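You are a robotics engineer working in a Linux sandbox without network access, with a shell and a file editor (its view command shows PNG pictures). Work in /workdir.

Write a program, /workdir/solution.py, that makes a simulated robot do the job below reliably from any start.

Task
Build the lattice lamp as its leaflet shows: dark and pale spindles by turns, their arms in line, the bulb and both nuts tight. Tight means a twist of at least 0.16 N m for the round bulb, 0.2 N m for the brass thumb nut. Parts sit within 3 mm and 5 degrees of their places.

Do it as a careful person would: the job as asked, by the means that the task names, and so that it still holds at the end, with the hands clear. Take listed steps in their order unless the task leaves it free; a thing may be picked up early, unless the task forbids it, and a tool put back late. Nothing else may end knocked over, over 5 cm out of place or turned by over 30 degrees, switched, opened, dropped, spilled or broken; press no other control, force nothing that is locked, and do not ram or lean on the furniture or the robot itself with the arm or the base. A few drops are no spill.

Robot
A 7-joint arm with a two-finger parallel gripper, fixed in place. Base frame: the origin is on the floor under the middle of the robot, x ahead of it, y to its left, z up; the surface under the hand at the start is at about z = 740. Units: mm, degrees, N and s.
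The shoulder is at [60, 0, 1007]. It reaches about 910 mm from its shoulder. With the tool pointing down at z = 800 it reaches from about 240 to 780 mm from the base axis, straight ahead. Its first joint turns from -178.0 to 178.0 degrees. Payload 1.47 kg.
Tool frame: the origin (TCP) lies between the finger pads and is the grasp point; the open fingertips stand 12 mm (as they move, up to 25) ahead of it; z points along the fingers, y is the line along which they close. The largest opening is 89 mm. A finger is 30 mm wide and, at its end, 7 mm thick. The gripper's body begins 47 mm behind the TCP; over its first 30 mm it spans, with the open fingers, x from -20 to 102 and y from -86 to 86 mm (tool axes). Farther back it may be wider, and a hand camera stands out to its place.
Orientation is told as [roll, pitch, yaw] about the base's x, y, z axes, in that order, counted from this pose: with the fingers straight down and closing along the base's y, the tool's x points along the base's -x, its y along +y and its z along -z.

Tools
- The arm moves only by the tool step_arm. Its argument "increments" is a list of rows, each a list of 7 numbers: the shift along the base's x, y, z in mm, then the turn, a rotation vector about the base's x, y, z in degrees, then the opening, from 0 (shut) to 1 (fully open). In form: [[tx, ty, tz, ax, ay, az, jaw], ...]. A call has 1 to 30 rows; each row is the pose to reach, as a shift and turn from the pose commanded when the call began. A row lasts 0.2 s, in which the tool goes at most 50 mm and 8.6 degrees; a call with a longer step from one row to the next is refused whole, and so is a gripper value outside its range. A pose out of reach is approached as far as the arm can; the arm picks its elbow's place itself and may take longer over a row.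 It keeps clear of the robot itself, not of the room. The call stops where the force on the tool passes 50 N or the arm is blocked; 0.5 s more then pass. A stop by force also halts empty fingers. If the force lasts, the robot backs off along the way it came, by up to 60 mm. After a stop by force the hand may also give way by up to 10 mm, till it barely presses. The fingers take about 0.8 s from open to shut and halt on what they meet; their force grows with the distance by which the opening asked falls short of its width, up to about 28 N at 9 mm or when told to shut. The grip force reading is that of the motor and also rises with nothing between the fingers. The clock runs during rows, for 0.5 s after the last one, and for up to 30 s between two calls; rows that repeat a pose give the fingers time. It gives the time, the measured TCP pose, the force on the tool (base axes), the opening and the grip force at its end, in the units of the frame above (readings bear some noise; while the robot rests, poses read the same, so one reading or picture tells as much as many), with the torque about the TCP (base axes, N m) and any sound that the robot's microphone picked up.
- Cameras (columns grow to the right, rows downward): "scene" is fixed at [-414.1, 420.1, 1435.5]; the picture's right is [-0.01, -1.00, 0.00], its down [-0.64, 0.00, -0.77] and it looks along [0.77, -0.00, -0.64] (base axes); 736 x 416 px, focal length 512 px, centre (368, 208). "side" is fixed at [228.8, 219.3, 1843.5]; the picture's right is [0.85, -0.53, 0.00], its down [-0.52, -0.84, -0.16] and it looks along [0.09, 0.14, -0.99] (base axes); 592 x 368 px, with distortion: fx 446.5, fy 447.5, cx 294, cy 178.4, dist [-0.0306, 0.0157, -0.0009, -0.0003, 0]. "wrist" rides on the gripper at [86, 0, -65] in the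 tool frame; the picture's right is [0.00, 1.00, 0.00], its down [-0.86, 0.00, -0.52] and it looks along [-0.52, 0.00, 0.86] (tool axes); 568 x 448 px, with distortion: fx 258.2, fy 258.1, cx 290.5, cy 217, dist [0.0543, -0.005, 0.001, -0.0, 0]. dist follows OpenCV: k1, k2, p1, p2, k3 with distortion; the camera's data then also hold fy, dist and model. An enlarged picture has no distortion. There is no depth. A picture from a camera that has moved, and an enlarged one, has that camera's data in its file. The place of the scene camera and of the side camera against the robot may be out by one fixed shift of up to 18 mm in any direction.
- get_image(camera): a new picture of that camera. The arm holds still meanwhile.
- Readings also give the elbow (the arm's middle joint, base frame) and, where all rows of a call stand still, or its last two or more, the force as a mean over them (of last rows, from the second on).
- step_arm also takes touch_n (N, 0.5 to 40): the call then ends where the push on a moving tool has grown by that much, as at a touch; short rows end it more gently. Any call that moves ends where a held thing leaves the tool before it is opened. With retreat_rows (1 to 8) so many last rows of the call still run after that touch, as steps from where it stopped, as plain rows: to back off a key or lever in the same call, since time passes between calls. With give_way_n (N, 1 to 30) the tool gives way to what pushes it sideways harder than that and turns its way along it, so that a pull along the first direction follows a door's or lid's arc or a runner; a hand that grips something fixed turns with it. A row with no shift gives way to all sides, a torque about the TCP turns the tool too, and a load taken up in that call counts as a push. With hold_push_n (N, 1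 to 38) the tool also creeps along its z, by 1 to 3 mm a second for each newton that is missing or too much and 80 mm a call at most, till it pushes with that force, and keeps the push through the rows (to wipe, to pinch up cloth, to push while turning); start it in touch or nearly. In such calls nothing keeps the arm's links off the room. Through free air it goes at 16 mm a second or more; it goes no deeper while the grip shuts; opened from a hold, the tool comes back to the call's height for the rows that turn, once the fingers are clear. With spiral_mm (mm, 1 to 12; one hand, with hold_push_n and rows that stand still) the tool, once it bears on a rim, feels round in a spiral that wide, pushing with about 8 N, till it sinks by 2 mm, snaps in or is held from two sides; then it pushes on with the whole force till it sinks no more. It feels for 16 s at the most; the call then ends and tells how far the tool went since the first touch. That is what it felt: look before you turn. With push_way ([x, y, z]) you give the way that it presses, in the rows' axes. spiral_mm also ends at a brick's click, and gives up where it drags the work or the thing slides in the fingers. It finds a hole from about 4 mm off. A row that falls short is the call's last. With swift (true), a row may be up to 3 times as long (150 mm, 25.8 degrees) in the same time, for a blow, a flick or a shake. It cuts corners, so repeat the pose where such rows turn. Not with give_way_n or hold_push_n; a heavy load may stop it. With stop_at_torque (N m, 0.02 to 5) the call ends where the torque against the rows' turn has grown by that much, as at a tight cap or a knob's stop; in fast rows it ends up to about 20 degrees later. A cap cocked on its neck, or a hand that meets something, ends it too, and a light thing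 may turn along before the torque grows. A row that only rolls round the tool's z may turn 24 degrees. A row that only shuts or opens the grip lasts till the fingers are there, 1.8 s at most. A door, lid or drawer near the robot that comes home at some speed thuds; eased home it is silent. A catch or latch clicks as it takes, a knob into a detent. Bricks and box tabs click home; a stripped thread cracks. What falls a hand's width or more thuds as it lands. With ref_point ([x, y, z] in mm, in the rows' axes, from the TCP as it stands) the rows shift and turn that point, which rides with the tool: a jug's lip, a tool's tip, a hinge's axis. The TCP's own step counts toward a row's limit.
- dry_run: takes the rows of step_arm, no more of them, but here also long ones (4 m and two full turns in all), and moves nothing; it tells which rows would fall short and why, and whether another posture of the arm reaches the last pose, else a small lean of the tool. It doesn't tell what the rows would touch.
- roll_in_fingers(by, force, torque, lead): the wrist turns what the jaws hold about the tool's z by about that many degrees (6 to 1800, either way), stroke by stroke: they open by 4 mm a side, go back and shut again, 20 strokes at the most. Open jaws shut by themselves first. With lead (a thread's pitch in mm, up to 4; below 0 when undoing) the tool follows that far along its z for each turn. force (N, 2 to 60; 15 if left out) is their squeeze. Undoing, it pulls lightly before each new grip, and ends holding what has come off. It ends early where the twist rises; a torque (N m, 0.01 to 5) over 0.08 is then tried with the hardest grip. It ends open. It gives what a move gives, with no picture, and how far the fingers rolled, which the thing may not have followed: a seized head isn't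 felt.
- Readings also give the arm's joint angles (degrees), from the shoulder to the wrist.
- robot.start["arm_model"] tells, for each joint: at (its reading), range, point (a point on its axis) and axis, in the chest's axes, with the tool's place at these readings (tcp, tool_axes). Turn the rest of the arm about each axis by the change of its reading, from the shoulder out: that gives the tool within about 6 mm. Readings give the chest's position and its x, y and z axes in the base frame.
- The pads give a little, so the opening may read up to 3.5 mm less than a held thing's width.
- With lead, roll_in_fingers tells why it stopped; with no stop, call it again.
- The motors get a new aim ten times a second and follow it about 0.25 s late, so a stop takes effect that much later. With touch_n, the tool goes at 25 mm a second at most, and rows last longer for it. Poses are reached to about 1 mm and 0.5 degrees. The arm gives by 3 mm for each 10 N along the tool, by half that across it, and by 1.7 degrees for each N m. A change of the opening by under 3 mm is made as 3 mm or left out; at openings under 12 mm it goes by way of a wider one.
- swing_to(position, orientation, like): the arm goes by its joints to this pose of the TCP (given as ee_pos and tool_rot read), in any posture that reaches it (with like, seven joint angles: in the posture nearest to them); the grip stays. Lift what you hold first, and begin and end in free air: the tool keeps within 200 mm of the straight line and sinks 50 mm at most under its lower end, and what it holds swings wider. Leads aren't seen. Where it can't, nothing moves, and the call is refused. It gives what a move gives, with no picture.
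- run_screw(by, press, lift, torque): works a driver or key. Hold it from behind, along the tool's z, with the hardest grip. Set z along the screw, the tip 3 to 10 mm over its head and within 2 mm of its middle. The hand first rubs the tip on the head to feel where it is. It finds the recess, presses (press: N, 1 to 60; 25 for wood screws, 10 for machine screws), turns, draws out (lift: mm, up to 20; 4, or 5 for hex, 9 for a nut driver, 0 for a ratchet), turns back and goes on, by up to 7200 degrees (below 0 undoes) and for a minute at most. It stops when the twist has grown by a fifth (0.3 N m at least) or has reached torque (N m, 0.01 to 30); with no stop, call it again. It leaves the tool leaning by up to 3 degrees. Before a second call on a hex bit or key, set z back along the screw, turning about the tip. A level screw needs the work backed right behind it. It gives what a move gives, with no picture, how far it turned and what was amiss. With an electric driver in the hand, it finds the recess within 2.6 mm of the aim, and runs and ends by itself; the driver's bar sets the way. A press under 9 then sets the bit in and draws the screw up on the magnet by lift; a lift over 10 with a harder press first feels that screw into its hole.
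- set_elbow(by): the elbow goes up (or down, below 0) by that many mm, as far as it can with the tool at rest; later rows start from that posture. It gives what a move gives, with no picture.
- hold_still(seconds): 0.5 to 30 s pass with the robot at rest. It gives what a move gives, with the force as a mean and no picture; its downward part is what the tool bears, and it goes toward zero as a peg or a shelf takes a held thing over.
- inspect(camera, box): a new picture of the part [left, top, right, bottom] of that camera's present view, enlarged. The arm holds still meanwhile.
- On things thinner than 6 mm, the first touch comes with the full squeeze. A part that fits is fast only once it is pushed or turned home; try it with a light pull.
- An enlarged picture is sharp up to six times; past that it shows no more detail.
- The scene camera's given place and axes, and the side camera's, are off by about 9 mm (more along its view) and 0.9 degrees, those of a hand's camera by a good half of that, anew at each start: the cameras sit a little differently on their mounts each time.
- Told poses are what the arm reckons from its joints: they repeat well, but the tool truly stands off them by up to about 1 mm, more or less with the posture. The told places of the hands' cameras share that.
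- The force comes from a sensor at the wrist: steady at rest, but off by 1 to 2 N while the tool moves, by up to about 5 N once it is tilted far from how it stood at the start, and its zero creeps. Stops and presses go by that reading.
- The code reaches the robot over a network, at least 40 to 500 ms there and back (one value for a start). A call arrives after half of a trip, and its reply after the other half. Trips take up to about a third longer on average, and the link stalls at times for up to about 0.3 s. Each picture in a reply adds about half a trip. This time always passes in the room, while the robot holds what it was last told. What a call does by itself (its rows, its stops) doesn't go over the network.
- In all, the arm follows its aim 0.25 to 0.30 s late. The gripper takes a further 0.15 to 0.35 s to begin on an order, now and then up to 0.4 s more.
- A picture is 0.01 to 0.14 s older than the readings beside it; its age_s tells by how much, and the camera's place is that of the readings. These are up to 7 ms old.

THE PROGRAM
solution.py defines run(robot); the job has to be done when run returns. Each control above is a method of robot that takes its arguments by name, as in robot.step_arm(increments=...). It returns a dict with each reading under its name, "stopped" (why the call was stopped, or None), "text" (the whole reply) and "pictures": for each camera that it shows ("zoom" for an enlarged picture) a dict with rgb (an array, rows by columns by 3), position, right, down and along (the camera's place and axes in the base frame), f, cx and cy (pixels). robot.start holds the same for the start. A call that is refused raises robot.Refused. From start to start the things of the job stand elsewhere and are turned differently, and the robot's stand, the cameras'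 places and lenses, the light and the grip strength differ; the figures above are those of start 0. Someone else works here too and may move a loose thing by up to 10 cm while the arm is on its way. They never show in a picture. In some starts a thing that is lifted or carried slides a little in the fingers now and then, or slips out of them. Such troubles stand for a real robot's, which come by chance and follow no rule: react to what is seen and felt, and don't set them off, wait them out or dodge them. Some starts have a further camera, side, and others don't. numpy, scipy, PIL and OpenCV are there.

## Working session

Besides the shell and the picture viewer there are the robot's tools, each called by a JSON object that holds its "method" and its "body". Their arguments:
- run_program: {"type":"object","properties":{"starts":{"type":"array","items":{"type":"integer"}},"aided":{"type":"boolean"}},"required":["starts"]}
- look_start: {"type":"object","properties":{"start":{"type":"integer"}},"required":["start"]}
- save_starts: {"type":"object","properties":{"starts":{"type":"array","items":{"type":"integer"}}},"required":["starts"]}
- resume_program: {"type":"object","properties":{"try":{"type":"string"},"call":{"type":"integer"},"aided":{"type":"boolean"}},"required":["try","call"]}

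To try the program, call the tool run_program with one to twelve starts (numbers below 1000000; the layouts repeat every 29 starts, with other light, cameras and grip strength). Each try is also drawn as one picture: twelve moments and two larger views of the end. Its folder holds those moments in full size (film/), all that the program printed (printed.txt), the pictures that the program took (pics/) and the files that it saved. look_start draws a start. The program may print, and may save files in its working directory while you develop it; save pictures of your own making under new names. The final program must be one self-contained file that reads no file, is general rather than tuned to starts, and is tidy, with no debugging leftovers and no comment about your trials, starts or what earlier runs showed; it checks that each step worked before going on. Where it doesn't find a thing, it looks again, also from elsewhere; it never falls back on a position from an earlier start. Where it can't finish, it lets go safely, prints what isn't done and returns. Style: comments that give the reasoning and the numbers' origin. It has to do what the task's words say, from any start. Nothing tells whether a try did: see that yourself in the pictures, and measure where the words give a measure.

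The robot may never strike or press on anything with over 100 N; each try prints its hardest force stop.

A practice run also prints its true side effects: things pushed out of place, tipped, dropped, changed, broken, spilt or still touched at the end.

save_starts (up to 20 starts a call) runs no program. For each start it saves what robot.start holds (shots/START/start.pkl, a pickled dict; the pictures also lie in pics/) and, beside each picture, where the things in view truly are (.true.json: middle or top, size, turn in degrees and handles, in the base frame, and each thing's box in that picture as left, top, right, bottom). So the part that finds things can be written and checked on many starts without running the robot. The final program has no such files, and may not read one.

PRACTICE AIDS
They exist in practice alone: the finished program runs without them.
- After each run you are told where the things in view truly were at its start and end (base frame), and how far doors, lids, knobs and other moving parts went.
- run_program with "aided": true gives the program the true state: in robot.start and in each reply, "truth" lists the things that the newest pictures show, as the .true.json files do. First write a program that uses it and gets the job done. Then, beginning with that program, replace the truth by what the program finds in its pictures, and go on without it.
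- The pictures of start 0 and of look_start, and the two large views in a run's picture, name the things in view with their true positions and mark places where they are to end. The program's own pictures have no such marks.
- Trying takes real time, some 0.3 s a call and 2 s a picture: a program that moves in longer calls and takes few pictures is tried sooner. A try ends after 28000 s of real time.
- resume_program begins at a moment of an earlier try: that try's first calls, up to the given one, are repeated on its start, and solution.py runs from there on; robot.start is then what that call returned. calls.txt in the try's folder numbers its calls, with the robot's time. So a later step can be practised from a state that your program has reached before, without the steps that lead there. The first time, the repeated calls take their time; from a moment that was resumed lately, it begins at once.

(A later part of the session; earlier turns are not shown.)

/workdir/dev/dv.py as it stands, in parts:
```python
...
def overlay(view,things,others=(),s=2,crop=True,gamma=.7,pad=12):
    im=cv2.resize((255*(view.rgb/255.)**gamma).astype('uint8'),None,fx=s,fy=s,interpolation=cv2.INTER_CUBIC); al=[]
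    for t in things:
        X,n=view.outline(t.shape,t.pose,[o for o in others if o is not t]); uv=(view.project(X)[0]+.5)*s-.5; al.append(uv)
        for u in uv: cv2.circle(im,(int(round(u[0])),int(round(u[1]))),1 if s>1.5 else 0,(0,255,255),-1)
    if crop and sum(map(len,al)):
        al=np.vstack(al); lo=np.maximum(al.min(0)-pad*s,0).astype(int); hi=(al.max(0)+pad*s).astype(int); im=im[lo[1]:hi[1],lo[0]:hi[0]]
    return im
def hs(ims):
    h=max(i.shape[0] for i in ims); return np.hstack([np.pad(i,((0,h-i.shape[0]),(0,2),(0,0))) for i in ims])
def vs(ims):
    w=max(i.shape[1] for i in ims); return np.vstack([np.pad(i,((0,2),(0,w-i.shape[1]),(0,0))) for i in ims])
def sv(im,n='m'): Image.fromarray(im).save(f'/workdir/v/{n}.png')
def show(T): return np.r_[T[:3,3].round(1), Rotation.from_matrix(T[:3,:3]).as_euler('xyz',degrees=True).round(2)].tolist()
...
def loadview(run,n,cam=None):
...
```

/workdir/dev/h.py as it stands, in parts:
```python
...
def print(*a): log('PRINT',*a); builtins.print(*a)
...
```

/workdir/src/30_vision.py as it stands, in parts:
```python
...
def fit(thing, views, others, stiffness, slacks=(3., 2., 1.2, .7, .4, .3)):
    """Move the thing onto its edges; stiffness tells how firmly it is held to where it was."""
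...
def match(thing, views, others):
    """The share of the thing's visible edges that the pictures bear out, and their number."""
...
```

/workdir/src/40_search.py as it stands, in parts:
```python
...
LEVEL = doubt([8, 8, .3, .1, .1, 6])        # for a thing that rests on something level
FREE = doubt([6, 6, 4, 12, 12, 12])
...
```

```bash
cd /workdir && cat src/70_work.py src/80_build.py
```

```text
# ---------------------------------------------------------------------------
# Handling the parts.
# ---------------------------------------------------------------------------
class Hitch(Exception):
    """A step did not go as expected."""


LOOKOUT = TABLE + 340.      # clears the leaflet, the tallest thing
# Level offsets at which a hole is felt for; the chamfers catch a part from about 1 mm off.
TAPS = np.vstack([np.zeros((1, 3)), circle(1.4, 0., 1.5)[0][::2], circle(2.8, 0., 1.6)[0]])


def squared(seen, planned):
    """A part's pose in the closed hand: the pads centre it, and leave it its place and lean in their plane."""
    change = untwist(seen @ inverse(planned))
    return twist(change * [1, 0, 1, 0, 1, 0]) @ planned


def twin(kind, pose, like):
    """Of the poses in which a part looks as in this one, the nearest to the other."""
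    alike = pose @ symmetries(kind)
    return alike[(alike[:, :3, :3] * like[:3, :3]).sum(axis=(1, 2)).argmax()]


class Worker:
    """Looks for things, takes them and puts them down."""

    def __init__(self, robot):
        self.robot = robot
        self.arm = Arm(robot)
        self.table = Table(self.arm.camera)
        self.planner = Planner(self.arm, self.table)
        self.held = self.grip = self.in_hand = None
        self.sweeps = 0
        scene = robot.start['pictures']['scene']        # the fixed camera is aimed at the work
        eye, along = np.array(scene['position']), np.array(scene['along'])
        self.middle = eye + along * (TABLE - eye[2]) / along[2]

    def sweep(self):
        """Pictures of the whole table from two arcs round the robot, each time from a little elsewhere."""
        arm, views = self.arm, []
        middle = bearing(self.middle - arm.shoulder) + (0, 6, -4)[self.sweeps % 3]
        self.sweeps += 1
        self.rise()
        arm.set_opening(FULL_OPENING)
        for azimuth, distance, heading in ([(14 * k - 9, 400., 90) for k in range(-4, 5)]
                                           + [(11 * k + 6, 590., -90) for k in range(5, -6, -1)]):
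            lookout = hand_pose((distance, 0., LOOKOUT), heading, -15.)
            arm.follow(arm.arc(arm.pose, shift(*arm.shoulder[:2]) @ turn('z', middle + azimuth) @ lookout))
            views.append(arm.wide())
        return views

    def study(self, spot, reach, count):
        """Enlarged pictures of a spot's surroundings from several sides."""
        views = []
        self.arm.set_opening(FULL_OPENING)
        for pose in self.planner.vantages(spot, 330., count):
            self.travel(pose, loosely=True)
            views.append(self.arm.zoom([spot], reach))
        return views

    def rise(self):
        """Straight up, to above everything on the table."""
        arm = self.arm
        arm.follow(self.planner.within_reach(arm.line(arm.pose, shift(z=max(0., LOOKOUT - arm.pose[2, 3])) @ arm.pose)))
        arm.raise_elbow()

    def survey(self):
        """Find the plinth, learn from it how the camera sits, and find all else."""
        arm, table = self.arm, self.table
        while not table.plinth:
            if self.sweeps == 3:
                raise Hitch('the plinth is not to be seen')
            views = self.sweep()
            table.find_plinth(views, self.middle)
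        table.things = [table.plinth]
        fingers = []
        for opening in (50., 20.):
            arm.set_opening(opening)
            fingers.append(arm.zoom(apply(arm.pose, finger_outline(50.).ends.reshape(-1, 3)), 8.))
        table.calibrate(views, fingers)
        table.recognise(views, table.plinth.centre, 720.)
        if any(table.missing(kind) for kind in KIT):
            self.search()

    def search(self, spot=None):
        """Bring what is known up to date: round a spot, or on the whole table."""
        table = self.table
        if spot is not None:
            table.review(self.study(spot, 160., 5), spot, 140.)     # things are moved by 100 mm at most
        if spot is None or any(table.missing(kind) for kind in KIT):
            views = self.sweep()
            table.refit(table.plinth, nearest_views(views, table.plinth, 10), LEVEL, (8, 6, 4, 3, 2, 1, .7, .5))
            table.review(views, table.plinth.centre, 660.)

    def track(self):
        if self.held:
            self.held.pose = self.arm.pose @ self.in_hand

    def check(self, stopped):
        """Raise a hitch if a move was cut short or the part is out of the hand."""
        self.track()
        if self.held and (self.arm.opening < self.grip.width - 5. or 'left' in (stopped or '')):
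            self.table.things.remove(self.held)
            self.held = None
            raise Hitch('the part slipped out')
        if stopped:
            raise Hitch(stopped)

    def travel(self, target, loosely=False):
        arm = self.arm
        arm.raise_elbow()
        self.track()
        for leg in self.planner.way(target, self.held):
            if len(leg) > 1 or arm.steps(arm.pose, leg[0], 1., .5) > 1:
                self.check(arm.follow(leg))
        arm.raise_elbow()
        self.check('the pose is out of reach' if arm.steps(arm.pose, target, 5., 3.) > 1 and not loosely else None)

    def picture(self, thing, margin):
        return self.arm.zoom(apply(thing.pose, thing.shape.skin), margin)

    def look(self, thing):
        """Fit a loose thing from close by; raises a hitch if it is not where it was."""
        table, view = self.table, self.picture(thing, 12.)
        table.settle(thing, [view], 5.)
        if 'spindle' in thing.kind and thing.lean < 20:
            table.find_arms(thing, [view])
        if match(thing, [view], table.others(thing))[0] < .45:
            table.things.remove(thing)
            raise Hitch('the part is not where it was')
        return view

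    def take(self, plan, view):
        """Come down on a part, look once more and lift it."""
        arm, thing, grip = self.arm, plan.thing, plan.grip
        tool = plan.source @ grip.tool
        arm.glide(shift(z=50) @ tool)
        self.check(arm.glide(tool, 5., touch_n=6.))
        close, others = self.picture(thing, 8.), self.table.others(thing)
        fit(thing, [view, close], others, LEVEL if thing.lean < 20 and thing.kind != 'panel' else FREE, (1.5, 1., .6, .4, .3))
        match(thing, [close], others)
        arm.set_opening(0.)
        arm.rest()
        if abs(arm.opening - grip.width) > 3.2:
            raise Hitch('the fingers did not close on the part')
        source = twin(thing.kind, thing.pose, plan.source)
        self.held, self.grip, self.in_hand = thing, grip, squared(inverse(arm.pose) @ source, inverse(grip.tool))
        self.check(arm.glide(shift(z=20) @ arm.aim, 5.))
        self.check(arm.glide(shift(z=30) @ arm.aim, 15.))

    def look_in_hand(self, view):
        """See whether the part has slid between the pads."""
        thing, tool = self.held, self.arm.pose
        self.track()
        others = self.table.others(thing)
        expected = match(thing, [view], others)[0]
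        trial, pivot = Thing(thing.kind, thing.pose), tool @ shift(z=fingertip(self.grip.width) - 12.)
        best_of(trial, [pivot @ turn('y', lean) @ inverse(pivot) @ thing.pose for lean in range(-12, 13, 2)],
                grid(8., 1.)[:, [0, 2, 1]] @ tool[:3, :3].T, [view], others, .8)
        fit(trial, [view], others, doubt([2., .1, 2., .1, 3., .1], tool), (1.2, .7, .5, .4, .3, .3))
        found = match(trial, [view], others)[0]
        if found > expected + .12:
            self.in_hand = inverse(tool) @ trial.pose
            self.track()
        return max(found, expected)

    def put(self, plan, entries, hover):
        """Carry the held part over its goal, look at both, and lower it until it sits."""
        arm, base = self.arm, plan.base
        relative = inverse(base.pose) @ plan.goal if base else None
        entry = max(entries, default=0.)
        self.travel(shift(z=entry + hover) @ plan.goal @ inverse(self.in_hand))
        foot = plan.thing.shape.skin[plan.thing.shape.skin[:, 2] < 1.]
        view = arm.zoom(np.vstack([apply(self.held.pose, self.held.shape.skin), apply(shift(z=entry) @ plan.goal, foot)]), 14.)
        self.look_in_hand(view)
        goal = plan.goal
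        if base:
            self.table.refit(base, [view], doubt([1., 1., .3, .05, .05, .2]))
            goal = base.pose @ relative
        self.lower(goal @ inverse(self.in_hand), entries)
        return goal

    def press(self, tool, mm, force):
        """Go to the pose until the part touches; tells how far above the pose that was."""
        stopped = self.arm.glide(tool, mm, touch_n=force)
        self.check(None if 'as much as was asked' in (stopped or '') else stopped)
        return self.arm.pose[2, 3] - tool[2, 3]

    def enter(self, tool, entry):
        """Bring the part 4.5 mm into a hole that it meets so far above the tool's pose; gives that pose, corrected.

        The arm gives 3 mm for 10 N, so a part that misses bears on the rim with 15 N at most."""
        arm = self.arm
        self.press(shift(z=entry + 4.) @ tool, 5., 6.)
        force, torque = arm.force, arm.torque
        for tap in TAPS:
            if tap.any():
                self.check(arm.follow([shift(z=entry + 3.) @ aimed, shift(*tap[:2], entry + 3.) @ tool]))
            aimed = shift(*tap) @ tool
            for _ in range(4):
                above = self.press(shift(z=entry - 4.5) @ aimed, 1.5, 14.)
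                push = arm.force - force
                if self.held.shape.radius > 100 and abs((arm.torque - torque) @ tool[:3, 1]) > .15:
                    raise Hitch('one end of the part is caught')
                if above < 1.4 and push[2] < 3.5:
                    return aimed
                if np.linalg.norm(push[:2]) < 1.:
                    break
                aimed = shift(*.8 * unit(push[:2])) @ aimed       # the chamfer pushes toward the hole's middle
        raise Hitch('the part does not go in')

    def lower(self, tool, entries):
        """Come down to the tool's pose, through each hole that the part meets on the way."""
        arm = self.arm
        self.check(arm.glide(shift(z=arm.pose[2, 3] - tool[2, 3]) @ tool, 10.))
        for entry in entries:
            tool = self.enter(tool, entry)
        if arm.pose[2, 3] - tool[2, 3] > 7:
            self.press(shift(z=4.) @ tool, 5., 8.)
        if self.press(shift(z=-2.) @ tool, 1.5, 9.) > 4.5:
            raise Hitch('the part does not go home')

    def release(self, goal):
        arm, thing = self.arm, self.held
        arm.set_opening(self.grip.gap)
        self.held, thing.pose = None, goal
        arm.glide(shift(z=15) @ arm.aim, 5.)
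        arm.glide(shift(z=35) @ arm.aim, 15.)


# ---------------------------------------------------------------------------
# Building the lamp.
# ---------------------------------------------------------------------------
# A place is a part's pose in the plinth's frame, and the heights over it at which the part meets a hole or rod.
Place = collections.namedtuple('Place', 'name kind pose entries')


class Builder(Worker):
    """Works through the leaflet."""

    def places(self):
        """The leaflet's steps in their order."""
        def away(x):
            return np.linalg.norm((apply(self.table.plinth.pose, [x, ROW, 0]) - self.arm.shoulder)[:2])

        # The hand leans away from the rods and toward the robot, so outer and far spindles go first.
        holes = sorted(range(-2, 3), key=lambda k: (abs(k) < 2, -away(k * PITCH)))
        rods = (('left', -ROD_X), ('right', ROD_X))
        places = [Place('bulb', 'bulb', shift(0, SOCKET_Y, 63.7), (SOCKET_TOP - 63.7,))]
        for level, rail_name, floor, colours in (('lower', 'middle rail', BAR_TOP, ('dark', 'pale')),
                                                 ('upper', 'top rail', BAR_TOP + POST_LENGTH + 20, ('pale', 'dark'))):
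            places += [Place(f'{level} {side} post', 'post', shift(x, ROW, floor), (ROD_TOP - floor,)) for side, x in rods]
            places += [Place(f'{level} spindle {k + 3}', colours[k % 2] + ' spindle',
                             shift(k * PITCH, ROW, floor - TENON), (TENON,)) for k in holes]
            places.append(Place(rail_name, rail_name, shift(0, ROW, floor + POST_LENGTH),
                                (ROD_TOP - floor - POST_LENGTH, TENON)))
        places += [Place(f'{side} nut', 'nut', shift(x, ROW, 208.), ()) for side, x in rods]
        return places + [Place('panel', 'panel', shift(0, SLOT_Y, 34.) @ turn('x', -3.) @ shift(z=-4.), (7.,))]

    def plan(self, place, things):
        """The best plan for getting one of the things into the place."""
        base = self.table.plinth
        if place.name.startswith('upper spindle'):
            base = self.table.all('middle rail')[0]
        goal = self.table.plinth.pose @ place.pose
        if base is not self.table.plinth:
            goal = twin(base.kind, base.pose, self.table.plinth.pose) @ inverse(base.place.pose) @ place.pose
        plan = min((self.planner.plan(thing, goal, base, max(place.entries, default=0.) + self.hover(place.kind)) for thing in things),
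                   key=lambda plan: plan.cost)
        if not np.isfinite(plan.cost):
            raise Hitch('no grip has room')
        return plan

    @staticmethod
    def hover(kind):
        return 28. if 'spindle' in kind else 14.

    def fetch(self, place):
        """Take a part for the place, planning anew on what a close look shows."""
        arm = self.arm
        plan = self.plan(place, self.table.loose(place.kind))
        for _ in range(3):
            tool = plan.source @ plan.grip.tool
            arm.set_opening(plan.grip.gap + 3.)
            self.travel(shift(z=60) @ tool)
            view = self.look(plan.thing)
            plan = self.plan(place, [plan.thing])
            if arm.steps(tool, plan.source @ plan.grip.tool, 15., 12.) < 1:
                self.take(plan, view)
                return plan
        raise Hitch('the looks do not agree')

    def tighten(self, lead, torque):
        for _ in range(10):
            stopped = self.arm.command('roll_in_fingers', by=360, force=15, torque=torque, lead=lead)
            if stopped:
                break

    def build(self, place):
        while True:
            plan = self.fetch(place)
            if plan.final:
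                break
            goal = self.put(plan, ({'bulb': 16., 'panel': 15.}.get(place.kind, TENON),) if plan.base else (), 20.)
            self.release(goal)
        goal = self.put(plan, place.entries, self.hover(place.kind))
        if place.kind == 'bulb':
            self.tighten(2.8, .22)
            goal = shift(z=-7.2) @ goal
        elif place.kind == 'nut':
            self.tighten(2., .28)
            goal = shift(z=-6.) @ goal
        self.release(goal)
        plan.thing.place = place
        self.verify(plan.thing)

    def verify(self, thing):
        view = self.picture(thing, 10.)
        seen = Thing(thing.kind, thing.pose)
        fit(seen, [view], self.table.others(thing), doubt([2, 2, 1., 1, 1, 5]))
        match(seen, [view], self.table.others(thing))
        return seen
```

```bash
cd /workdir && cat dev/h.py dev/x6.py dev/x7.py dev/dv.py dev/jt.py dev/ed.py dev/sh.py dg.sh
```

```text
# ---- development harness ----
import pickle, time, builtins, os, traceback
from PIL import Image
np.set_printoptions(suppress=True,precision=2,linewidth=170)
_log=open('log.txt','w')
def log(*a): builtins.print(*a,file=_log,flush=True)
def print(*a): log('PRINT',*a); builtins.print(*a)
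def show(T): return np.r_[T[:3,3].round(1), Rotation.from_matrix(T[:3,:3]).as_euler('xyz',degrees=True).round(1)].tolist()
def diff(A,B):
    "B against A: shift of the origin and turn, base axes"
    return np.r_[(B[:3,3]-A[:3,3]).round(1),np.degrees(untwist(B@inverse(A))[3:]).round(1)].tolist()
class Proxy:
    def __init__(s,robot,n=0): s.r=robot; s.n=n; s.start=robot.start; s.Refused=robot.Refused; s.truth=None
    def __getattr__(s,name):
        def call(**k):
            r=getattr(s.r,name)(**k); s.n+=1
            if r.get('truth'): s.truth=r['truth']
            if name not in ('get_image','inspect','hold_still'):
                o={a:b for a,b in k.items() if a!='increments'}
                inc=k.get('increments'); d=f"{len(inc)}x{np.round(inc[-1],1).tolist()}" if inc else ''
                if name=='dry_run': log(f'  #{s.n} dry',r['text'][:200]); return r
                st=(r['stopped'] or '').replace('the force on the tool changed by as much as was asked','TOUCH')
                log(f"  #{s.n} {name if name!='step_arm' else ''}{d}{o or ''} -> {r['ee_pos']} F{r['wrist_force']} T{r['ft_torque']} w{r['gripper_width']} {'j'+str(np.round(r['joint angles']).astype(int).tolist()) if len(k.get('increments',()))>8 else ''} {st[:170]}".replace(', ',',').replace('.0,',',').replace('.0]',']'))
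                t=r['text']
                if name in('roll_in_fingers',) or 'sound' in t or 'spiral_mm' in k: log('    TEXT',' | '.join(l for l in t.split('\n') if not l.startswith(('ee_pos','tool_rot','wrist_f','ft_t','gripper_w','grip_f','joint a','elbow','chest','time','joints allow','mean f'))))
            return r
        return call
def overlay(view,things,others=()):
    im=(255*(view.rgb/255.)**.7).astype('uint8')
    for t in things:
        X,n=view.outline(t.shape,t.pose,[o for o in others if o is not t])
        for u in view.project(X)[0]: cv2.circle(im,(int(round(u[0])),int(round(u[1]))),0,(0,255,255),-1)
    return im
def state(w):
    return dict(n=w.robot.n,things=[(t.kind,t.pose.copy(),t.place and tuple(t.place)) for t in w.table.things],outline=w.table.outline,error=w.arm.camera.error,mount=w.arm.camera.mount,tone=w.arm.camera.table_tone,jaw=w.arm.jaw,aim=w.arm.aim,
        held=w.table.things.index(w.held) if w.held else None,in_hand=w.in_hand,grip=grips(w.held.kind).index(w.grip) if w.held else None,extra={k:v for k,v in vars(w).items() if isinstance(v,(int,float,str,np.ndarray))})
def checkpoint(w,name=''):
    os.makedirs('ck',exist_ok=True); d=state(w); d['start']=w.start0; pickle.dump(d,open(f'ck/{w.robot.n}.pkl','wb')); log('CHECKPOINT',w.robot.n,name,'t',w.arm.reply['time'])
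_W=[]
def _view(s,picture,_old=Arm.view):
    v=_old(s,picture)
    if _W:
        w=_W[0]; w.track(); os.makedirs('v',exist_ok=True); v.n=w.robot.n
        pic=dict(picture); pic['rgb']=cv2.imencode('.png',np.ascontiguousarray(picture['rgb'][...,:3]))[1]
        pickle.dump(dict(state(w),pic=pic,tool=s.pose,opening=s.opening,truth=w.robot.truth),open(f'v/{v.n}.pkl','wb'))
    return v
Arm.view=_view
_M=[]
def _match(thing,views,others,_old=match):
    r=_old(thing,views,others)
    if _W and len(views)==1 and hasattr(views[-1],'n') and not _W[0].__dict__.get('quiet'):
        v=views[-1]; v.drawn=getattr(v,'drawn',{}); v.drawn[thing.kind]=Thing(thing.kind,thing.pose.copy(),thing.shape); _M.append((v,thing.kind,r,thing.pose.copy()))
    return r
match=_match
def flush():
    for v in {id(m[0]):m[0] for m in _M}.values(): Image.fromarray(overlay(v,v.drawn.values())).save(f'v/{v.n}.jpg',quality=92)
    out=list(_M); _M.clear(); return out
def true_error(w,kind,pose):
    c=apply(pose,SHAPES[kind].centre); T=[q for q in (w.robot.truth or []) if q.get('name','').replace('bored ','')==kind and 'centre' in q]
    if not T: return ''
    q=min(T,key=lambda q:np.linalg.norm(q['centre']-c)); lean=angle_between(pose[:3,2],UP)
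    return f"TRUE {(q['centre']-c).round(1).tolist()} tilt {min(q.get('tilt',0),180-q.get('tilt',0))} vs {min(lean,180-lean):.1f}"+(f" yaw {(q['yaw']-bearing(pose[:3,0])+90)%180-90:.1f}" if kind!='post' else '')
def sc(m): return f'{m[2][0]:.2f}/{m[2][1]}'
def wrapm(cls,name,after,before=None):
    if not hasattr(cls,name): return
    old=getattr(cls,name)
    def new(s,*a,**k):
        b=before(s,*a,**k) if before else None; r=None
        try: r=old(s,*a,**k); return r
        finally:
            try: after(s,r,b,*a,**k)
            except Exception: log(traceback.format_exc()[-300:])
    setattr(cls,name,new)
def _look(w,r,b,t,*a):
    m=flush(); log('look',m[-1][0].n,t.kind,sc(m[-1]),diff(b,t.pose),true_error(w,t.kind,t.pose))
wrapm(Worker,'look',_look,lambda w,t,*a:t.pose.copy())
def _take(w,r,b,p,*a):
    m=flush(); log('take',m and m[-1][0].n,m and sc(m[-1]),m and diff(b,m[-1][3]),m and true_error(w,p.thing.kind,m[-1][3]),'w',w.arm.opening)
wrapm(Worker,'take',_take,lambda w,p,*a:p.thing.pose.copy())
def _lih(w,r,b,v,*a):
    m=flush(); t=w.held; log('in hand',v.n,' '.join(sc(x) for x in m),diff(m[0][3],m[-1][3]),'ACCEPTED' if np.abs(b-w.in_hand).max()>1e-6 else '',true_error(w,t.kind,m[0][3]))
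wrapm(Worker,'look_in_hand',_lih,lambda w,*a:w.in_hand.copy())
def _refit(tb,r,b,base,*a):
    flush(); log('refit',base.kind,f'{r[0]:.2f}/{r[1]}',diff(b,base.pose))
wrapm(Table,'refit',_refit,lambda tb,base,*a:base.pose.copy())
wrapm(Worker,'lower',lambda w,r,b,tool,*a:log('lowered',(w.arm.pose[:3,3]-tool[:3,3]).round(1).tolist(),'calls',w.robot.n-b),lambda w,*a:w.robot.n)
def _verify(w,r,b,t,*a):
    m=flush(); log('verify',m[-1][0].n,t.kind,sc(m[-1]),diff(b,m[-1][3]),true_error(w,t.kind,m[-1][3]))
wrapm(Builder,'verify',_verify,lambda w,t,*a:t.pose.copy())
def _plan(w,p,b,place,things):
    if p: log(f'plan {place.name} cost {p.cost:.1f} tilt {p.grip.tilt} final {p.final} take',show(p.source@p.grip.tool),'put',show(p.goal@p.grip.tool),f'{time.process_time()-b:.1f}s')
wrapm(Builder,'plan',_plan,lambda *a:time.process_time())
def _quiet(tb,*a):
    _W[0].quiet=True; return list(tb.things),time.process_time()
def _rec(tb,r,b,*a):
    w=_W[0]; w.quiet=False; log(f'recognise {time.process_time()-b[1]:.0f}s missing',{k:tb.missing(k) for k in KIT if tb.missing(k)},'gone',[t.kind for t in b[0] if t not in tb.things])
    for t in tb.things:
        if t not in b[0]: log('  +',t.kind,show(t.pose),true_error(w,t.kind,t.pose))
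wrapm(Table,'recognise',_rec,_quiet)
wrapm(Builder,'build',lambda w,r,b,p:None,lambda w,p:checkpoint(w,'BUILD '+p.name))
def begin(robot,ck=None):
    if ck is None:
        w=Builder(Proxy(robot)); w.start0={k:v for k,v in robot.start.items()}
    else:
        d=pickle.load(open(f'/workdir/runs/{ck[0]}/ck/{ck[1]}.pkl','rb')); p=Proxy(robot,d['n']); p.start=d['start']; w=Builder(p); w.start0=d['start']
        vars(w).update(d['extra']); w.arm.note(robot.start); w.arm.jaw=d['jaw']; w.arm.aim=d.get('aim',w.arm.pose); w.arm.camera.error=d['error']; w.arm.camera.table_tone=d['tone']; w.table.outline=d['outline']
        for k,T,b in d['things']: t=Thing(k,T); t.place=Place(*b) if b else None; w.table.things.append(t)
        w.table.plinth=w.table.things[0]; w.held=None if d['held'] is None else w.table.things[d['held']]; w.in_hand=d['in_hand']
        if w.held: w.grip=grips(w.held.kind)[d['grip']]
    _W.append(w); return w
def side(w,p,h=70,cam='scene',name=None):
    sc=w.start0['pictures'][cam]; c=np.array(p)-sc['position']; d=c@sc['along']; u=sc['cx']+sc['f']*(c@sc['right'])/d; v=sc['cy']+sc['f']*(c@sc['down'])/d; r=sc['f']*h/d; H,W=sc['rgb'].shape[:2]
    pic=w.robot.inspect(camera=cam,box=[max(0,u-r*1.3),max(0,v-r),min(W,u+r*1.3),min(H,v+r)])['pictures']['zoom']
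    os.makedirs('v',exist_ok=True); Image.fromarray((255*(pic['rgb'][...,:3]/255.)**.7).astype('uint8')).save(f'v/{w.robot.n}s.jpg',quality=92)
CK=None
def run(robot):
    w=begin(robot,CK)
    try:
        if not CK: w.survey()
        done=[t.place.name for t in w.table.things if t.place]
        for p in w.places():
            if p.name not in done: w.build(p)
        checkpoint(w,'end'); w.rise()
    except Exception as e:
        log('FAIL',repr(e),[f'{f.name}:{f.lineno}' for f in traceback.extract_tb(e.__traceback__) if f.name!='new']); checkpoint(w,'fail')
        side(w,w.arm.pose[:3,3],70)
    side(w,w.table.plinth.centre,140)
CK=None
def tighten(w,lead,torque):
    t=w.held; g=w.table.plinth.pose@shift(np.sign(apply(inverse(w.table.plinth.pose),t.pose[:3,3])[0])*ROD_X,ROW,0)
    c=Thing('nut',shift(z=t.pose[2,3]-g[2,3])@g); log('nut at',c.pose[2,3]-g[2,3])
    for k in range(10):
        st=w.arm.command('roll_in_fingers',by=360,force=15,torque=torque,lead=lead)
        v=w.picture(c,12.); best_of(c,[c.pose],np.arange(-6,2,.5)[:,None]*UP,[v],w.table.others(t),.6); fit(c,[v],w.table.others(t),doubt([.3,.3,3,.1,.1,.1])); log('NUT',v.n,match(c,[v],w.table.others(t)),diff(g,c.pose)); flush()
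        if st: break
Builder.tighten=tighten
def run(robot):
    w=begin(robot,CK)
    try:
        done=[t.place.name for t in w.table.things if t.place]
        for p in w.places():
            if p.name not in done and p.kind=='nut': w.build(p)
        checkpoint(w,'nuts'); t=w.table.all('panel')[0]
        V=w.study(t.centre,130,4); log([v.n for v in V])
        checkpoint(w,'studied')
    except Exception as e:
        log('FAIL',repr(e),[f'{f.name}:{f.lineno}' for f in traceback.extract_tb(e.__traceback__) if f.name!='new']); checkpoint(w,'fail')
        side(w,w.arm.pose[:3,3],70)
    side(w,w.table.plinth.centre,140)
import sys, glob, pickle, time, json
sys.path.insert(0,'/workdir/dev')
from PIL import Image
import functools
for _f in sorted(glob.glob('/workdir/src/*.py')): exec(compile(open(_f).read(),_f,'exec'))
if 'finger_screen' not in globals():
    @functools.lru_cache(None)
    def finger_screen(w): return Shape(*[Box((-17,17),sorted((s*(w/2-1),s*(w/2+14))),(-45,27)) for s in (1,-1)])
    SHAPES={}
_C=Camera
def Camera():
    c=_C.__new__(_C); c.mount=shift(86,0,-65)@turn('z',90)@turn('x',-31.13); c.error=np.eye(4); c.table_tone=np.array([5.05,.03,.12],np.float32); return c
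def oldview(p,cam):
    T=np.eye(4); T[:3,:3]=p['R']; T[:3,3]=p['p']; return View(p,T,p['width'],cam)
def overlay(view,things,others=(),s=2,crop=True,gamma=.7,pad=12):
    im=cv2.resize((255*(view.rgb/255.)**gamma).astype('uint8'),None,fx=s,fy=s,interpolation=cv2.INTER_CUBIC); al=[]
    for t in things:
        X,n=view.outline(t.shape,t.pose,[o for o in others if o is not t]); uv=(view.project(X)[0]+.5)*s-.5; al.append(uv)
        for u in uv: cv2.circle(im,(int(round(u[0])),int(round(u[1]))),1 if s>1.5 else 0,(0,255,255),-1)
    if crop and sum(map(len,al)):
        al=np.vstack(al); lo=np.maximum(al.min(0)-pad*s,0).astype(int); hi=(al.max(0)+pad*s).astype(int); im=im[lo[1]:hi[1],lo[0]:hi[0]]
    return im
def hs(ims):
    h=max(i.shape[0] for i in ims); return np.hstack([np.pad(i,((0,h-i.shape[0]),(0,2),(0,0))) for i in ims])
def vs(ims):
    w=max(i.shape[1] for i in ims); return np.vstack([np.pad(i,((0,2),(0,w-i.shape[1]),(0,0))) for i in ims])
def sv(im,n='m'): Image.fromarray(im).save(f'/workdir/v/{n}.png')
def show(T): return np.r_[T[:3,3].round(1), Rotation.from_matrix(T[:3,:3]).as_euler('xyz',degrees=True).round(2)].tolist()
def tune(build,dims,thing,views,others=(),steps=(1.,.5,.25,.1),fixed=(),refit=None):
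    "coordinate search of dims on a sharp edge score"
    def score():
        thing.shape=SHAPES[thing.kind]=build(**dims); tot=0;n=0
        for v in views:
            X,nn=v.outline(thing.shape,thing.pose,others,gap=3.)
            if len(X)<3: continue
            o,s,sg=v.nearest_edges(X,nn,slack); tot+=(s*(np.exp(-.5*(o/sg)**2)-.4)).sum()
        return tot
    for st in steps:
        slack=max(st*.9,.25)
        for rep in range(2):
            for k in dims:
                if k in fixed: continue
                x=dims[k]; c=[]
                for d in (-1,-.5,0,.5,1):
                    dims[k]=x+d*st; c.append((score(),-abs(d),dims[k]))
                dims[k]=round(max(c)[2],3)
            score()
            if refit: refit(slack)
    return dims
np.set_printoptions(suppress=True,precision=2,linewidth=170)
def onz(v,uv,z):
    r=v.ray(np.array(uv,float)); e=v.pose[:3,3]; return e+r*(z-e[2])/r[2]
def tri(*pairs):
    A=np.zeros((3,3));b=np.zeros(3)
    for v,uv in pairs:
        r=unit(v.ray(np.array(uv,float))); M=np.eye(3)-np.outer(r,r); A+=M; b+=M@v.pose[:3,3]
    return np.linalg.solve(A,b)
def truth(s):
    tr=json.load(open(f'/workdir/shots/{s}/pics/000_scene.true.json')); return tr if isinstance(tr,list) else tr['things']
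STARTS=(1,2,4,8,10,13,14,17,18,19)
def loadworld(s):
    L=pickle.load(open(f'/workdir/runs/007_start{s}/log.pkl','rb')); cam=Camera(); th,ol,cam.error,cam.table_tone=pickle.load(open(f'/workdir/dev/world{s}.pkl','rb'))
    tb=Table(cam); tb.things=[Thing(*x) for x in th]; tb.plinth=tb.things[0]; tb.outline=ol
    return tb,[oldview(p,cam) for p in L[:20]]
def loadview(run,n,cam=None):
    d=pickle.load(open(sorted(glob.glob(f'/workdir/runs/*{run}'))[-1]+f'/v/{n}.pkl','rb'))
    if cam is None: cam=Camera(); cam.error=d['error']; cam.mount=d.get('mount',cam.mount); cam.table_tone=d['tone']
    if d['pic']['rgb'].ndim<3: d['pic']['rgb']=cv2.imdecode(d['pic']['rgb'],1)
    v=View(d['pic'],d['tool'],d['opening'],cam); v.d=d
    v.things=[Thing(k,T) for k,T,b in d['things']]
    for t,x in zip(v.things,d['things']): t.place=Place(*x[2]) if isinstance(x[2],tuple) else None
    v.held=None if d['held'] is None else v.things[d['held']]
    return v
def loadside(run,n):
    p=pickle.load(open(sorted(glob.glob(f'/workdir/runs/*{run}'))[-1]+f'/v/{n}s.pkl','rb')); return View(p,shift(0,0,5000),50,Camera())
from dv import *
def near(v,kind):
    return min((t for t in v.things if kind in t.kind),key=lambda t:np.linalg.norm(t.centre-v.tool[:3,3]))
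def joint(build,dims,S,steps=(.8,.4,.2,.1)):
    def score(slack):
        sh=build(**dims); tot=0
        for t,v,o,st in S:
            t.shape=sh; X,nn=v.outline(sh,t.pose,o,gap=4.)
            if len(X)<3: continue
            of,s,sg=v.nearest_edges(X,nn,slack); tot+=(s*(np.exp(-.5*(of/sg)**2))).mean()
        return tot/len(S)
    for stp in steps:
        slack=max(stp*.8,.2)
        for rep in range(2):
            for k in dims:
                x=dims[k]; c=[]
                for d in (-1,-.5,0,.5,1):
                    dims[k]=x+d*stp; c.append((score(slack),-abs(d),dims[k]))
                dims[k]=round(max(c)[2],2)
            sc=score(slack)
            for t,v,o,st in S: fit(t,[v],o,st,(slack*2,slack,slack))
        print(stp,round(sc,3),dims,flush=True)
    return dims
def sub(p,*pairs):
    p='/workdir/'+p; s=open(p).read()
    for a,b in pairs:
        assert a in s,(p,a); s=s.replace(a,b)
    open(p,'w').write(s)
def cut(p,a,b,new):
    p='/workdir/'+p; s=open(p).read(); i=s.index(a); j=s.index(b,i) if b else len(s); open(p,'w').write(s[:i]+new+s[j:])
import sys,glob,re,numpy as np
from PIL import Image, ImageDraw
d=sys.argv[1]; d=d if '/' in d else sorted(glob.glob(f'/workdir/runs/*{d}*'))[-1]
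fs=sorted(glob.glob(d+'/v/*.jpg'),key=lambda f:int(re.findall(r'\d+',f.split('/')[-1])[0]))
if len(sys.argv)>2 and sys.argv[2]!='-': fs=[f for f in fs if eval(sys.argv[2],{'n':int(re.findall(r'\d+',f.split('/')[-1])[0]),'s':f.endswith('s.jpg')})]
W=int(sys.argv[3]) if len(sys.argv)>3 else 480; C=max(1,min(len(fs),1500//W)); H=W*448//568
M=Image.new('RGB',(W*C,H*((len(fs)+C-1)//C)))
for k,f in enumerate(fs):
    im=Image.open(f); im.thumbnail((W,H),Image.LANCZOS); ImageDraw.Draw(im).text((3,3),f.split('/')[-1][:-4],fill='red'); M.paste(im,(k%C*W,k//C*H))
M.save('/workdir/v/m.png'); print(d,len(fs))
# digest of a run's log
grep -v '^  #\|^  +' /workdir/runs/$1/log.txt | cut -c1-${2:-170}
```

View /workdir/start0/pics/000_scene.png

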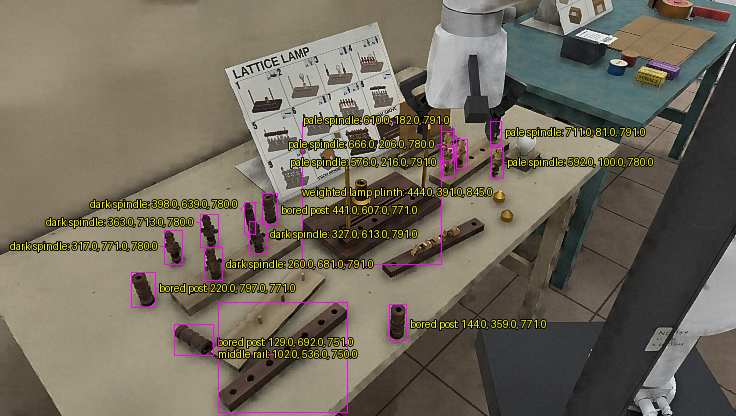

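```bash
cd /workdir && ls runs/017_start0 runs/017_start0/v | head -60; cat runs/017_start0/log.txt | cut -c1-260 | tail -75
```

```text
runs/017_start0:
calls.txt
ck
film
film.png
log.txt
pics
printed.txt
solution.py
v

runs/017_start0/v:
610.jpg
610.pkl
614.jpg
614.pkl
624.jpg
624.pkl
630.jpg
630.pkl
633.jpg
633.pkl
636.jpg
636.pkl
639.jpg
639.pkl
642.jpg
642.pkl
645.jpg
645.pkl
650.jpg
650.pkl
655.jpg
655.pkl
659.jpg
659.pkl
668.jpg
668.pkl
674.jpg
674.pkl
677.jpg
677.pkl
680.jpg
680.pkl
683.jpg
683.pkl
686.jpg
686.pkl
689.jpg
689.pkl
694.jpg
694.pkl
698.pkl
702.pkl
708.pkl
712.pkl
713s.jpg
NUT 633 (np.float64(0.9637720825460467), 354) [0.1, 0.4, 207.2, 0.0, 0.0, 0.0]
  #634 roll_in_fingers{'by': 360,'force': 15,'torque': 0.28,'lead': 2.0} -> [345.2,441.1,974.5] F[0.4,-0.1,0.4] T[0.07,0.05,0.04] w38.4  
    TEXT fingers rolled: 360.0 | strokes: 3
NUT 636 (np.float64(0.9653439569766187), 355) [0.2, 0.6, 205.7, 0.0, 0.0, 0.0]
  #637 roll_in_fingers{'by': 360,'force': 15,'torque': 0.28,'lead': 2.0} -> [345,441.4,972.6] F[0.4,-0.2,0.5] T[0.09,0.05,0.05] w38.4  
    TEXT fingers rolled: 360.0 | strokes: 3
NUT 639 (np.float64(0.9627949172456134), 353) [0.0, 0.7, 204.4, 0.1, 0.0, 0.0]
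  #640 roll_in_fingers{'by': 360,'force': 15,'torque': 0.28,'lead': 2.0} -> [345,441,972] F[0.5,-0.1,0.6] T[0.08,0.07,0.04] w38.4  
    TEXT fingers rolled: 360.0 | strokes: 3
NUT 642 (np.float64(0.964939099999049), 355) [0.2, 0.4, 203.2, 0.1, 0.0, 0.0]
  #643 roll_in_fingers{'by': 360,'force': 15,'torque': 0.28,'lead': 2.0} -> [344.8,441.1,970.3] F[0.5,-0.2,0.6] T[0.09,0.05,0.05] w38.4  the twist at the wrist rose to the torque asked for
    TEXT fingers rolled: 331.0 | strokes: 5 | stopped: the twist at the wrist rose to the torque asked for
NUT 645 (np.float64(0.9601274693908693), 354) [-0.1, 0.2, 202.2, 0.1, 0.0, -0.0]
  #646 1x[0,0,0,0,0,0,0.4] -> [344.8,441.1,970.2] F[0.5,-0.1,0.5] T[0.08,0.06,0.05] w35.2  
  #647 4x[0,0,15,0,0,0,0.4] -> [344.7,441.4,985.1] F[0.3,-0.2,0.4] T[0.1,0.04,0.04] w35.2  
  #648 3x[0,0,35,0,0,0,0.4] -> [344.7,441.2,1020.5] F[0.3,-0.1,0.4] T[0.09,0.03,0.04] w35.2  
verify 650 nut 0.99/326 [0.1, 0.2, 0.2, 0.1, 0.1, -0.0] 
CHECKPOINT 650 BUILD right nut t 1301.8
plan right nut cost 1.3 tilt 0 final True take [436.6, 107.2, 767.3, 180.0, -0.0, -30.0] put [479.0, 285.0, 974.2, 180.0, 0.0, -34.3] 0.0s
  #651 1x[0,0,0,0,0,0,0.4] -> [344.8,441.1,1020] F[0.3,-0.2,0.6] T[0.1,0.03,0.05] w39.1  
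  #652 10x[91.8,-333.8,-0.2,-0.4,-0.1,6.2,0.4] -> [435.9,107.2,1020] F[-0.1,-0.3,0.4] T[0.1,-0.01,0.04] w39.1 j[18,-17,-2,126,0,71,46] 
  #653 6x[0,0,-192.7,-0,-0,0,0.4] -> [436.7,107.4,827.4] F[0.4,-0.1,0.6] T[0.08,0.05,0.04] w39.1  
look 655 nut 0.97/313 [-0.0, -0.2, -0.3, 0.0, 0.0, 0.0] 
plan right nut cost 1.3 tilt 0 final True take [436.6, 107.1, 767.1, -180.0, 0.0, -30.0] put [479.0, 285.0, 974.2, 180.0, 0.0, -34.3] 0.0s
  #656 1x[0.1,-0.2,-10.2,-0,0.1,0.1,0.4] -> [436.5,107.5,817] F[0.2,-0.3,0.6] T[0.1,0.01,0.04] w39.1  
  #657 11x[0,0,-50,0,0,0,0.4]{'touch_n': 6.0} -> [436.7,107.3,767.3] F[0.2,-0.1,0.6] T[0.08,0.01,0.04] w39.1 j[17,9,-1,146,0,26,46] 
  #660 1x[0,0,0,0,0,0,0] -> [436.3,107.2,767.1] F[0.1,-0.3,0.5] T[0.09,0.01,0.04] w25.9  
  #662 4x[0,0,20,0,0,0,0] -> [436.2,106.8,786.8] F[0.1,-0.3,-0.2] T[0.1,0,0.03] w25.9  
  #663 3x[0,0,30,0,0,0,0] -> [436.9,107.2,817.3] F[0.6,0,0] T[0.06,0.05,0.03] w25.9  
take 659 0.95/419 [-0.1, 0.2, -0.4, 0.0, 0.0, 0.0]  w 25.9
  #664 5x[0.5,0,171.6,0.1,0.3,-0.1,0] -> [436.2,107.2,988.7] F[0.4,0,-0.4] T[0.06,0.04,0.03] w25.9  
  #665 5x[42,177.9,0,-0.2,-0.2,-4.1,0] -> [479.5,284,988.4] F[0.3,-0.1,-0.5] T[0.06,0.03,0.03] w25.9  
  #666 1x[0,0,0,-0,-0,-0,0] -> [479.7,285.2,988.4] F[0.3,-0.3,-0.4] T[0.1,0.03,0.03] w25.9  
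in hand 668 0.92/239 0.93/241 [-0.2, 0.2, -0.2, 0.1, 0.1, -0.0]  
refit plinth 0.80/181 [-0.3, 1.1, 0.1, 0.0, -0.0, -0.0]
  #669 1x[-0.7,1.1,-0.1,0,-0,-0.1,0] -> [478.6,286.2,988.2] F[0.4,-0.2,-0.3] T[0.09,0.04,0.03] w25.9  
  #670 2x[0,0,-9.7,0,0,0,0]{'touch_n': 8.0} -> [478.6,286.1,978.6] F[0.3,-0.1,-0.2] T[0.07,0.03,0.04] w25.9  
  #671 4x[0,0,-6,0,0,0,0]{'touch_n': 9.0} -> [478.6,285.9,976.4] F[-2,-3.4,6] T[0.04,0.11,0.04] w25.9  
lowered [0.0, -0.3, 1.6] calls 3
nut at 209.64474970933736
  #672 roll_in_fingers{'by': 360,'force': 15,'torque': 0.28,'lead': 2.0} -> [479.5,285.8,975.4] F[0.3,-0.1,0.5] T[0.07,0.03,0.05] w39.1  
    TEXT fingers rolled: 360.0 | strokes: 3
NUT 674 (np.float64(0.940056116076745), 353) [0.2, -0.3, 208.2, 0.0, 0.0, -0.0]
  #675 roll_in_fingers{'by': 360,'force': 15,'torque': 0.28,'lead': 2.0} -> [479,285.7,973.6] F[0.3,-0.1,0.5] T[0.09,0.03,0.04] w39.1  
    TEXT fingers rolled: 360.0 | strokes: 3
NUT 677 (np.float64(0.9368323779638738), 353) [0.3, -0.5, 206.9, -0.0, 0.0, -0.0]
  #678 roll_in_fingers{'by': 360,'force': 15,'torque': 0.28,'lead': 2.0} -> [479.2,285.6,972.5] F[0.3,-0.1,0.4] T[0.08,0.03,0.05] w39.1  
    TEXT fingers rolled: 360.0 | strokes: 3
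NUT 680 (np.float64(0.933098063928875), 352) [0.3, -0.5, 205.7, -0.0, 0.0, -0.0]
  #681 roll_in_fingers{'by': 360,'force': 15,'torque': 0.28,'lead': 2.0} -> [478.8,285.7,971.3] F[0.3,-0.2,0.5] T[0.1,0.02,0.05] w39.1  
    TEXT fingers rolled: 360.0 | strokes: 3
NUT 683 (np.float64(0.934556932508417), 353) [0.2, -0.6, 204.4, -0.0, 0.1, -0.0]
  #684 roll_in_fingers{'by': 360,'force': 15,'torque': 0.28,'lead': 2.0} -> [479.5,285.8,970.3] F[0.2,-0.3,0.6] T[0.11,0.01,0.05] w39.1  
    TEXT fingers rolled: 360.0 | strokes: 3
NUT 686 (np.float64(0.9407408101842294), 352) [0.2, -0.2, 203.2, -0.0, 0.1, -0.0]
  #687 roll_in_fingers{'by': 360,'force': 15,'torque': 0.28,'lead': 2.0} -> [479.7,285.3,969.4] F[0.1,-0.2,0.3] T[0.1,-0.03,0.04] w39.1  the twist at the wrist rose to the torque asked for
    TEXT fingers rolled: 337.0 | strokes: 4 | stopped: the twist at the wrist rose to the torque asked for
NUT 689 (np.float64(0.9601000994909261), 351) [0.2, -0.7, 202.0, -0.0, 0.1, -0.0]
  #690 1x[0,0,0,0,0,0,0.4] -> [479.8,285.3,969.4] F[0.1,-0.1,0.3] T[0.08,-0.02,0.05] w36.4  
  #691 4x[0,0,15,0,0,0,0.4] -> [479.3,284.8,985] F[0.3,-0.1,0.5] T[0.08,0.02,0.05] w36.4  
  #692 3x[0,0,35,0,0,0,0.4] -> [479.4,285,1019.2] F[0.3,-0.1,0.4] T[0.08,0.01,0.05] w36.4  
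verify 694 nut 0.96/328 [0.3, -0.8, 0.3, -0.1, 0.3, -0.0] 
CHECKPOINT 694 nuts t 1530.9
  #695 1x[0,0,0,0,0,0,1] -> [479.6,285.1,1019.3] F[0.2,-0.1,0.3] T[0.08,0,0.05] w88.8  
  #696 11x[168.2,73.2,11.2,-25.5,-21.5,67.4,1] -> [648,358.1,1031] F[1.4,-0.2,0.4] T[0.1,0.17,0.04] w88.8 j[28,30,15,75,-39,63,1] 
  #699 16x[-31.5,-74.5,11.1,-27.5,27.6,107.1,1] -> [616.9,283.5,1041.5] F[0.8,-0.1,0.1] T[0.08,0.07,0.04] w88.8 j[5,33,36,65,-22,85,-127] 
  #700 set_elbow{'by': 200} -> [616.8,283.9,1041.4] F[0.3,-0.1,0.4] T[0.09,0.03,0.05] w88.8  
  #703 set_elbow{'by': 200} -> [616.8,283.8,1041.3] F[0.5,-0.1,0.4] T[0.09,0.06,0.05] w88.8  
  #704 20x[25.2,-55.8,0.2,9,0.8,-146,1] -> [641.8,228.4,1042.4] F[0.1,0,0.3] T[0.07,-0.01,0.05] w88.8 j[20,29,2,66,0,82,3] 
  #705 19x[18.8,-55.1,0.2,6.5,5.9,-138.7,1] -> [660.6,172.9,1042.9] F[0.4,-0.1,1.1] T[0.08,0.05,0.05] w88.8 j[28,30,-19,66,12,83,130] 
  #706 1x[0,-0,0,0,-0,0,1] -> [660.6,173,1042.4] F[0.3,-0.1,0.5] T[0.07,0.03,0.05] w88.8  
  #709 10x[56.2,-20.6,-3.7,-2.4,-18,69.3,1] -> [716.4,152.5,1039.2] F[0.8,-0.2,0.8] T[0.08,0.1,0.09] w88.8 j[15,29,-7,70,13,67,55] 
  #710 1x[0,0,0,0,-0,-0,1] -> [716.2,152.3,1038.9] F[0.7,-0.3,0.8] T[0.09,0.08,0.09] w88.8  
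[698, 702, 708, 712]
CHECKPOINT 712 studied t 1563.8
```

```bash
cd /workdir && cat > dev/m19.py <<'E'
from jt import *
V=[loadview('017_start0',n) for n in (698,702,708,712)]
th=V[0].things
p=[t for t in th if t.kind=='panel'][0]; s=[t for t in th if t.kind=='stand'][0]
print(show(p.pose),show(s.pose))
fit(p,V,[t for t in th if t is not p],FREE); fit(s,V,[t for t in th if t is not s],LEVEL)
print(show(p.pose),show(s.pose),match(p,V,[t for t in th if t is not p]),match(s,V,[t for t in th if t is not s]))
ims=[overlay(v,[p,s],th,s=1.3,crop=False) for v in V]
sv(vs([hs(ims[:2]),hs(ims[2:])]))
E
cd dev && python3 m19.py
```

```text
[710.9, 257.8, 755.8, -0.28, -0.24, 130.83] [710.9, 257.8, 740.0, 0.0, 0.0, 130.83]
[707.1, 254.4, 753.1, 2.24, -0.39, 131.01] [710.4, 257.0, 739.9, 0.01, -0.0, 130.93] (np.float64(0.6436890574497818), 1140) (np.float64(0.3794990945820415), 1844)
```

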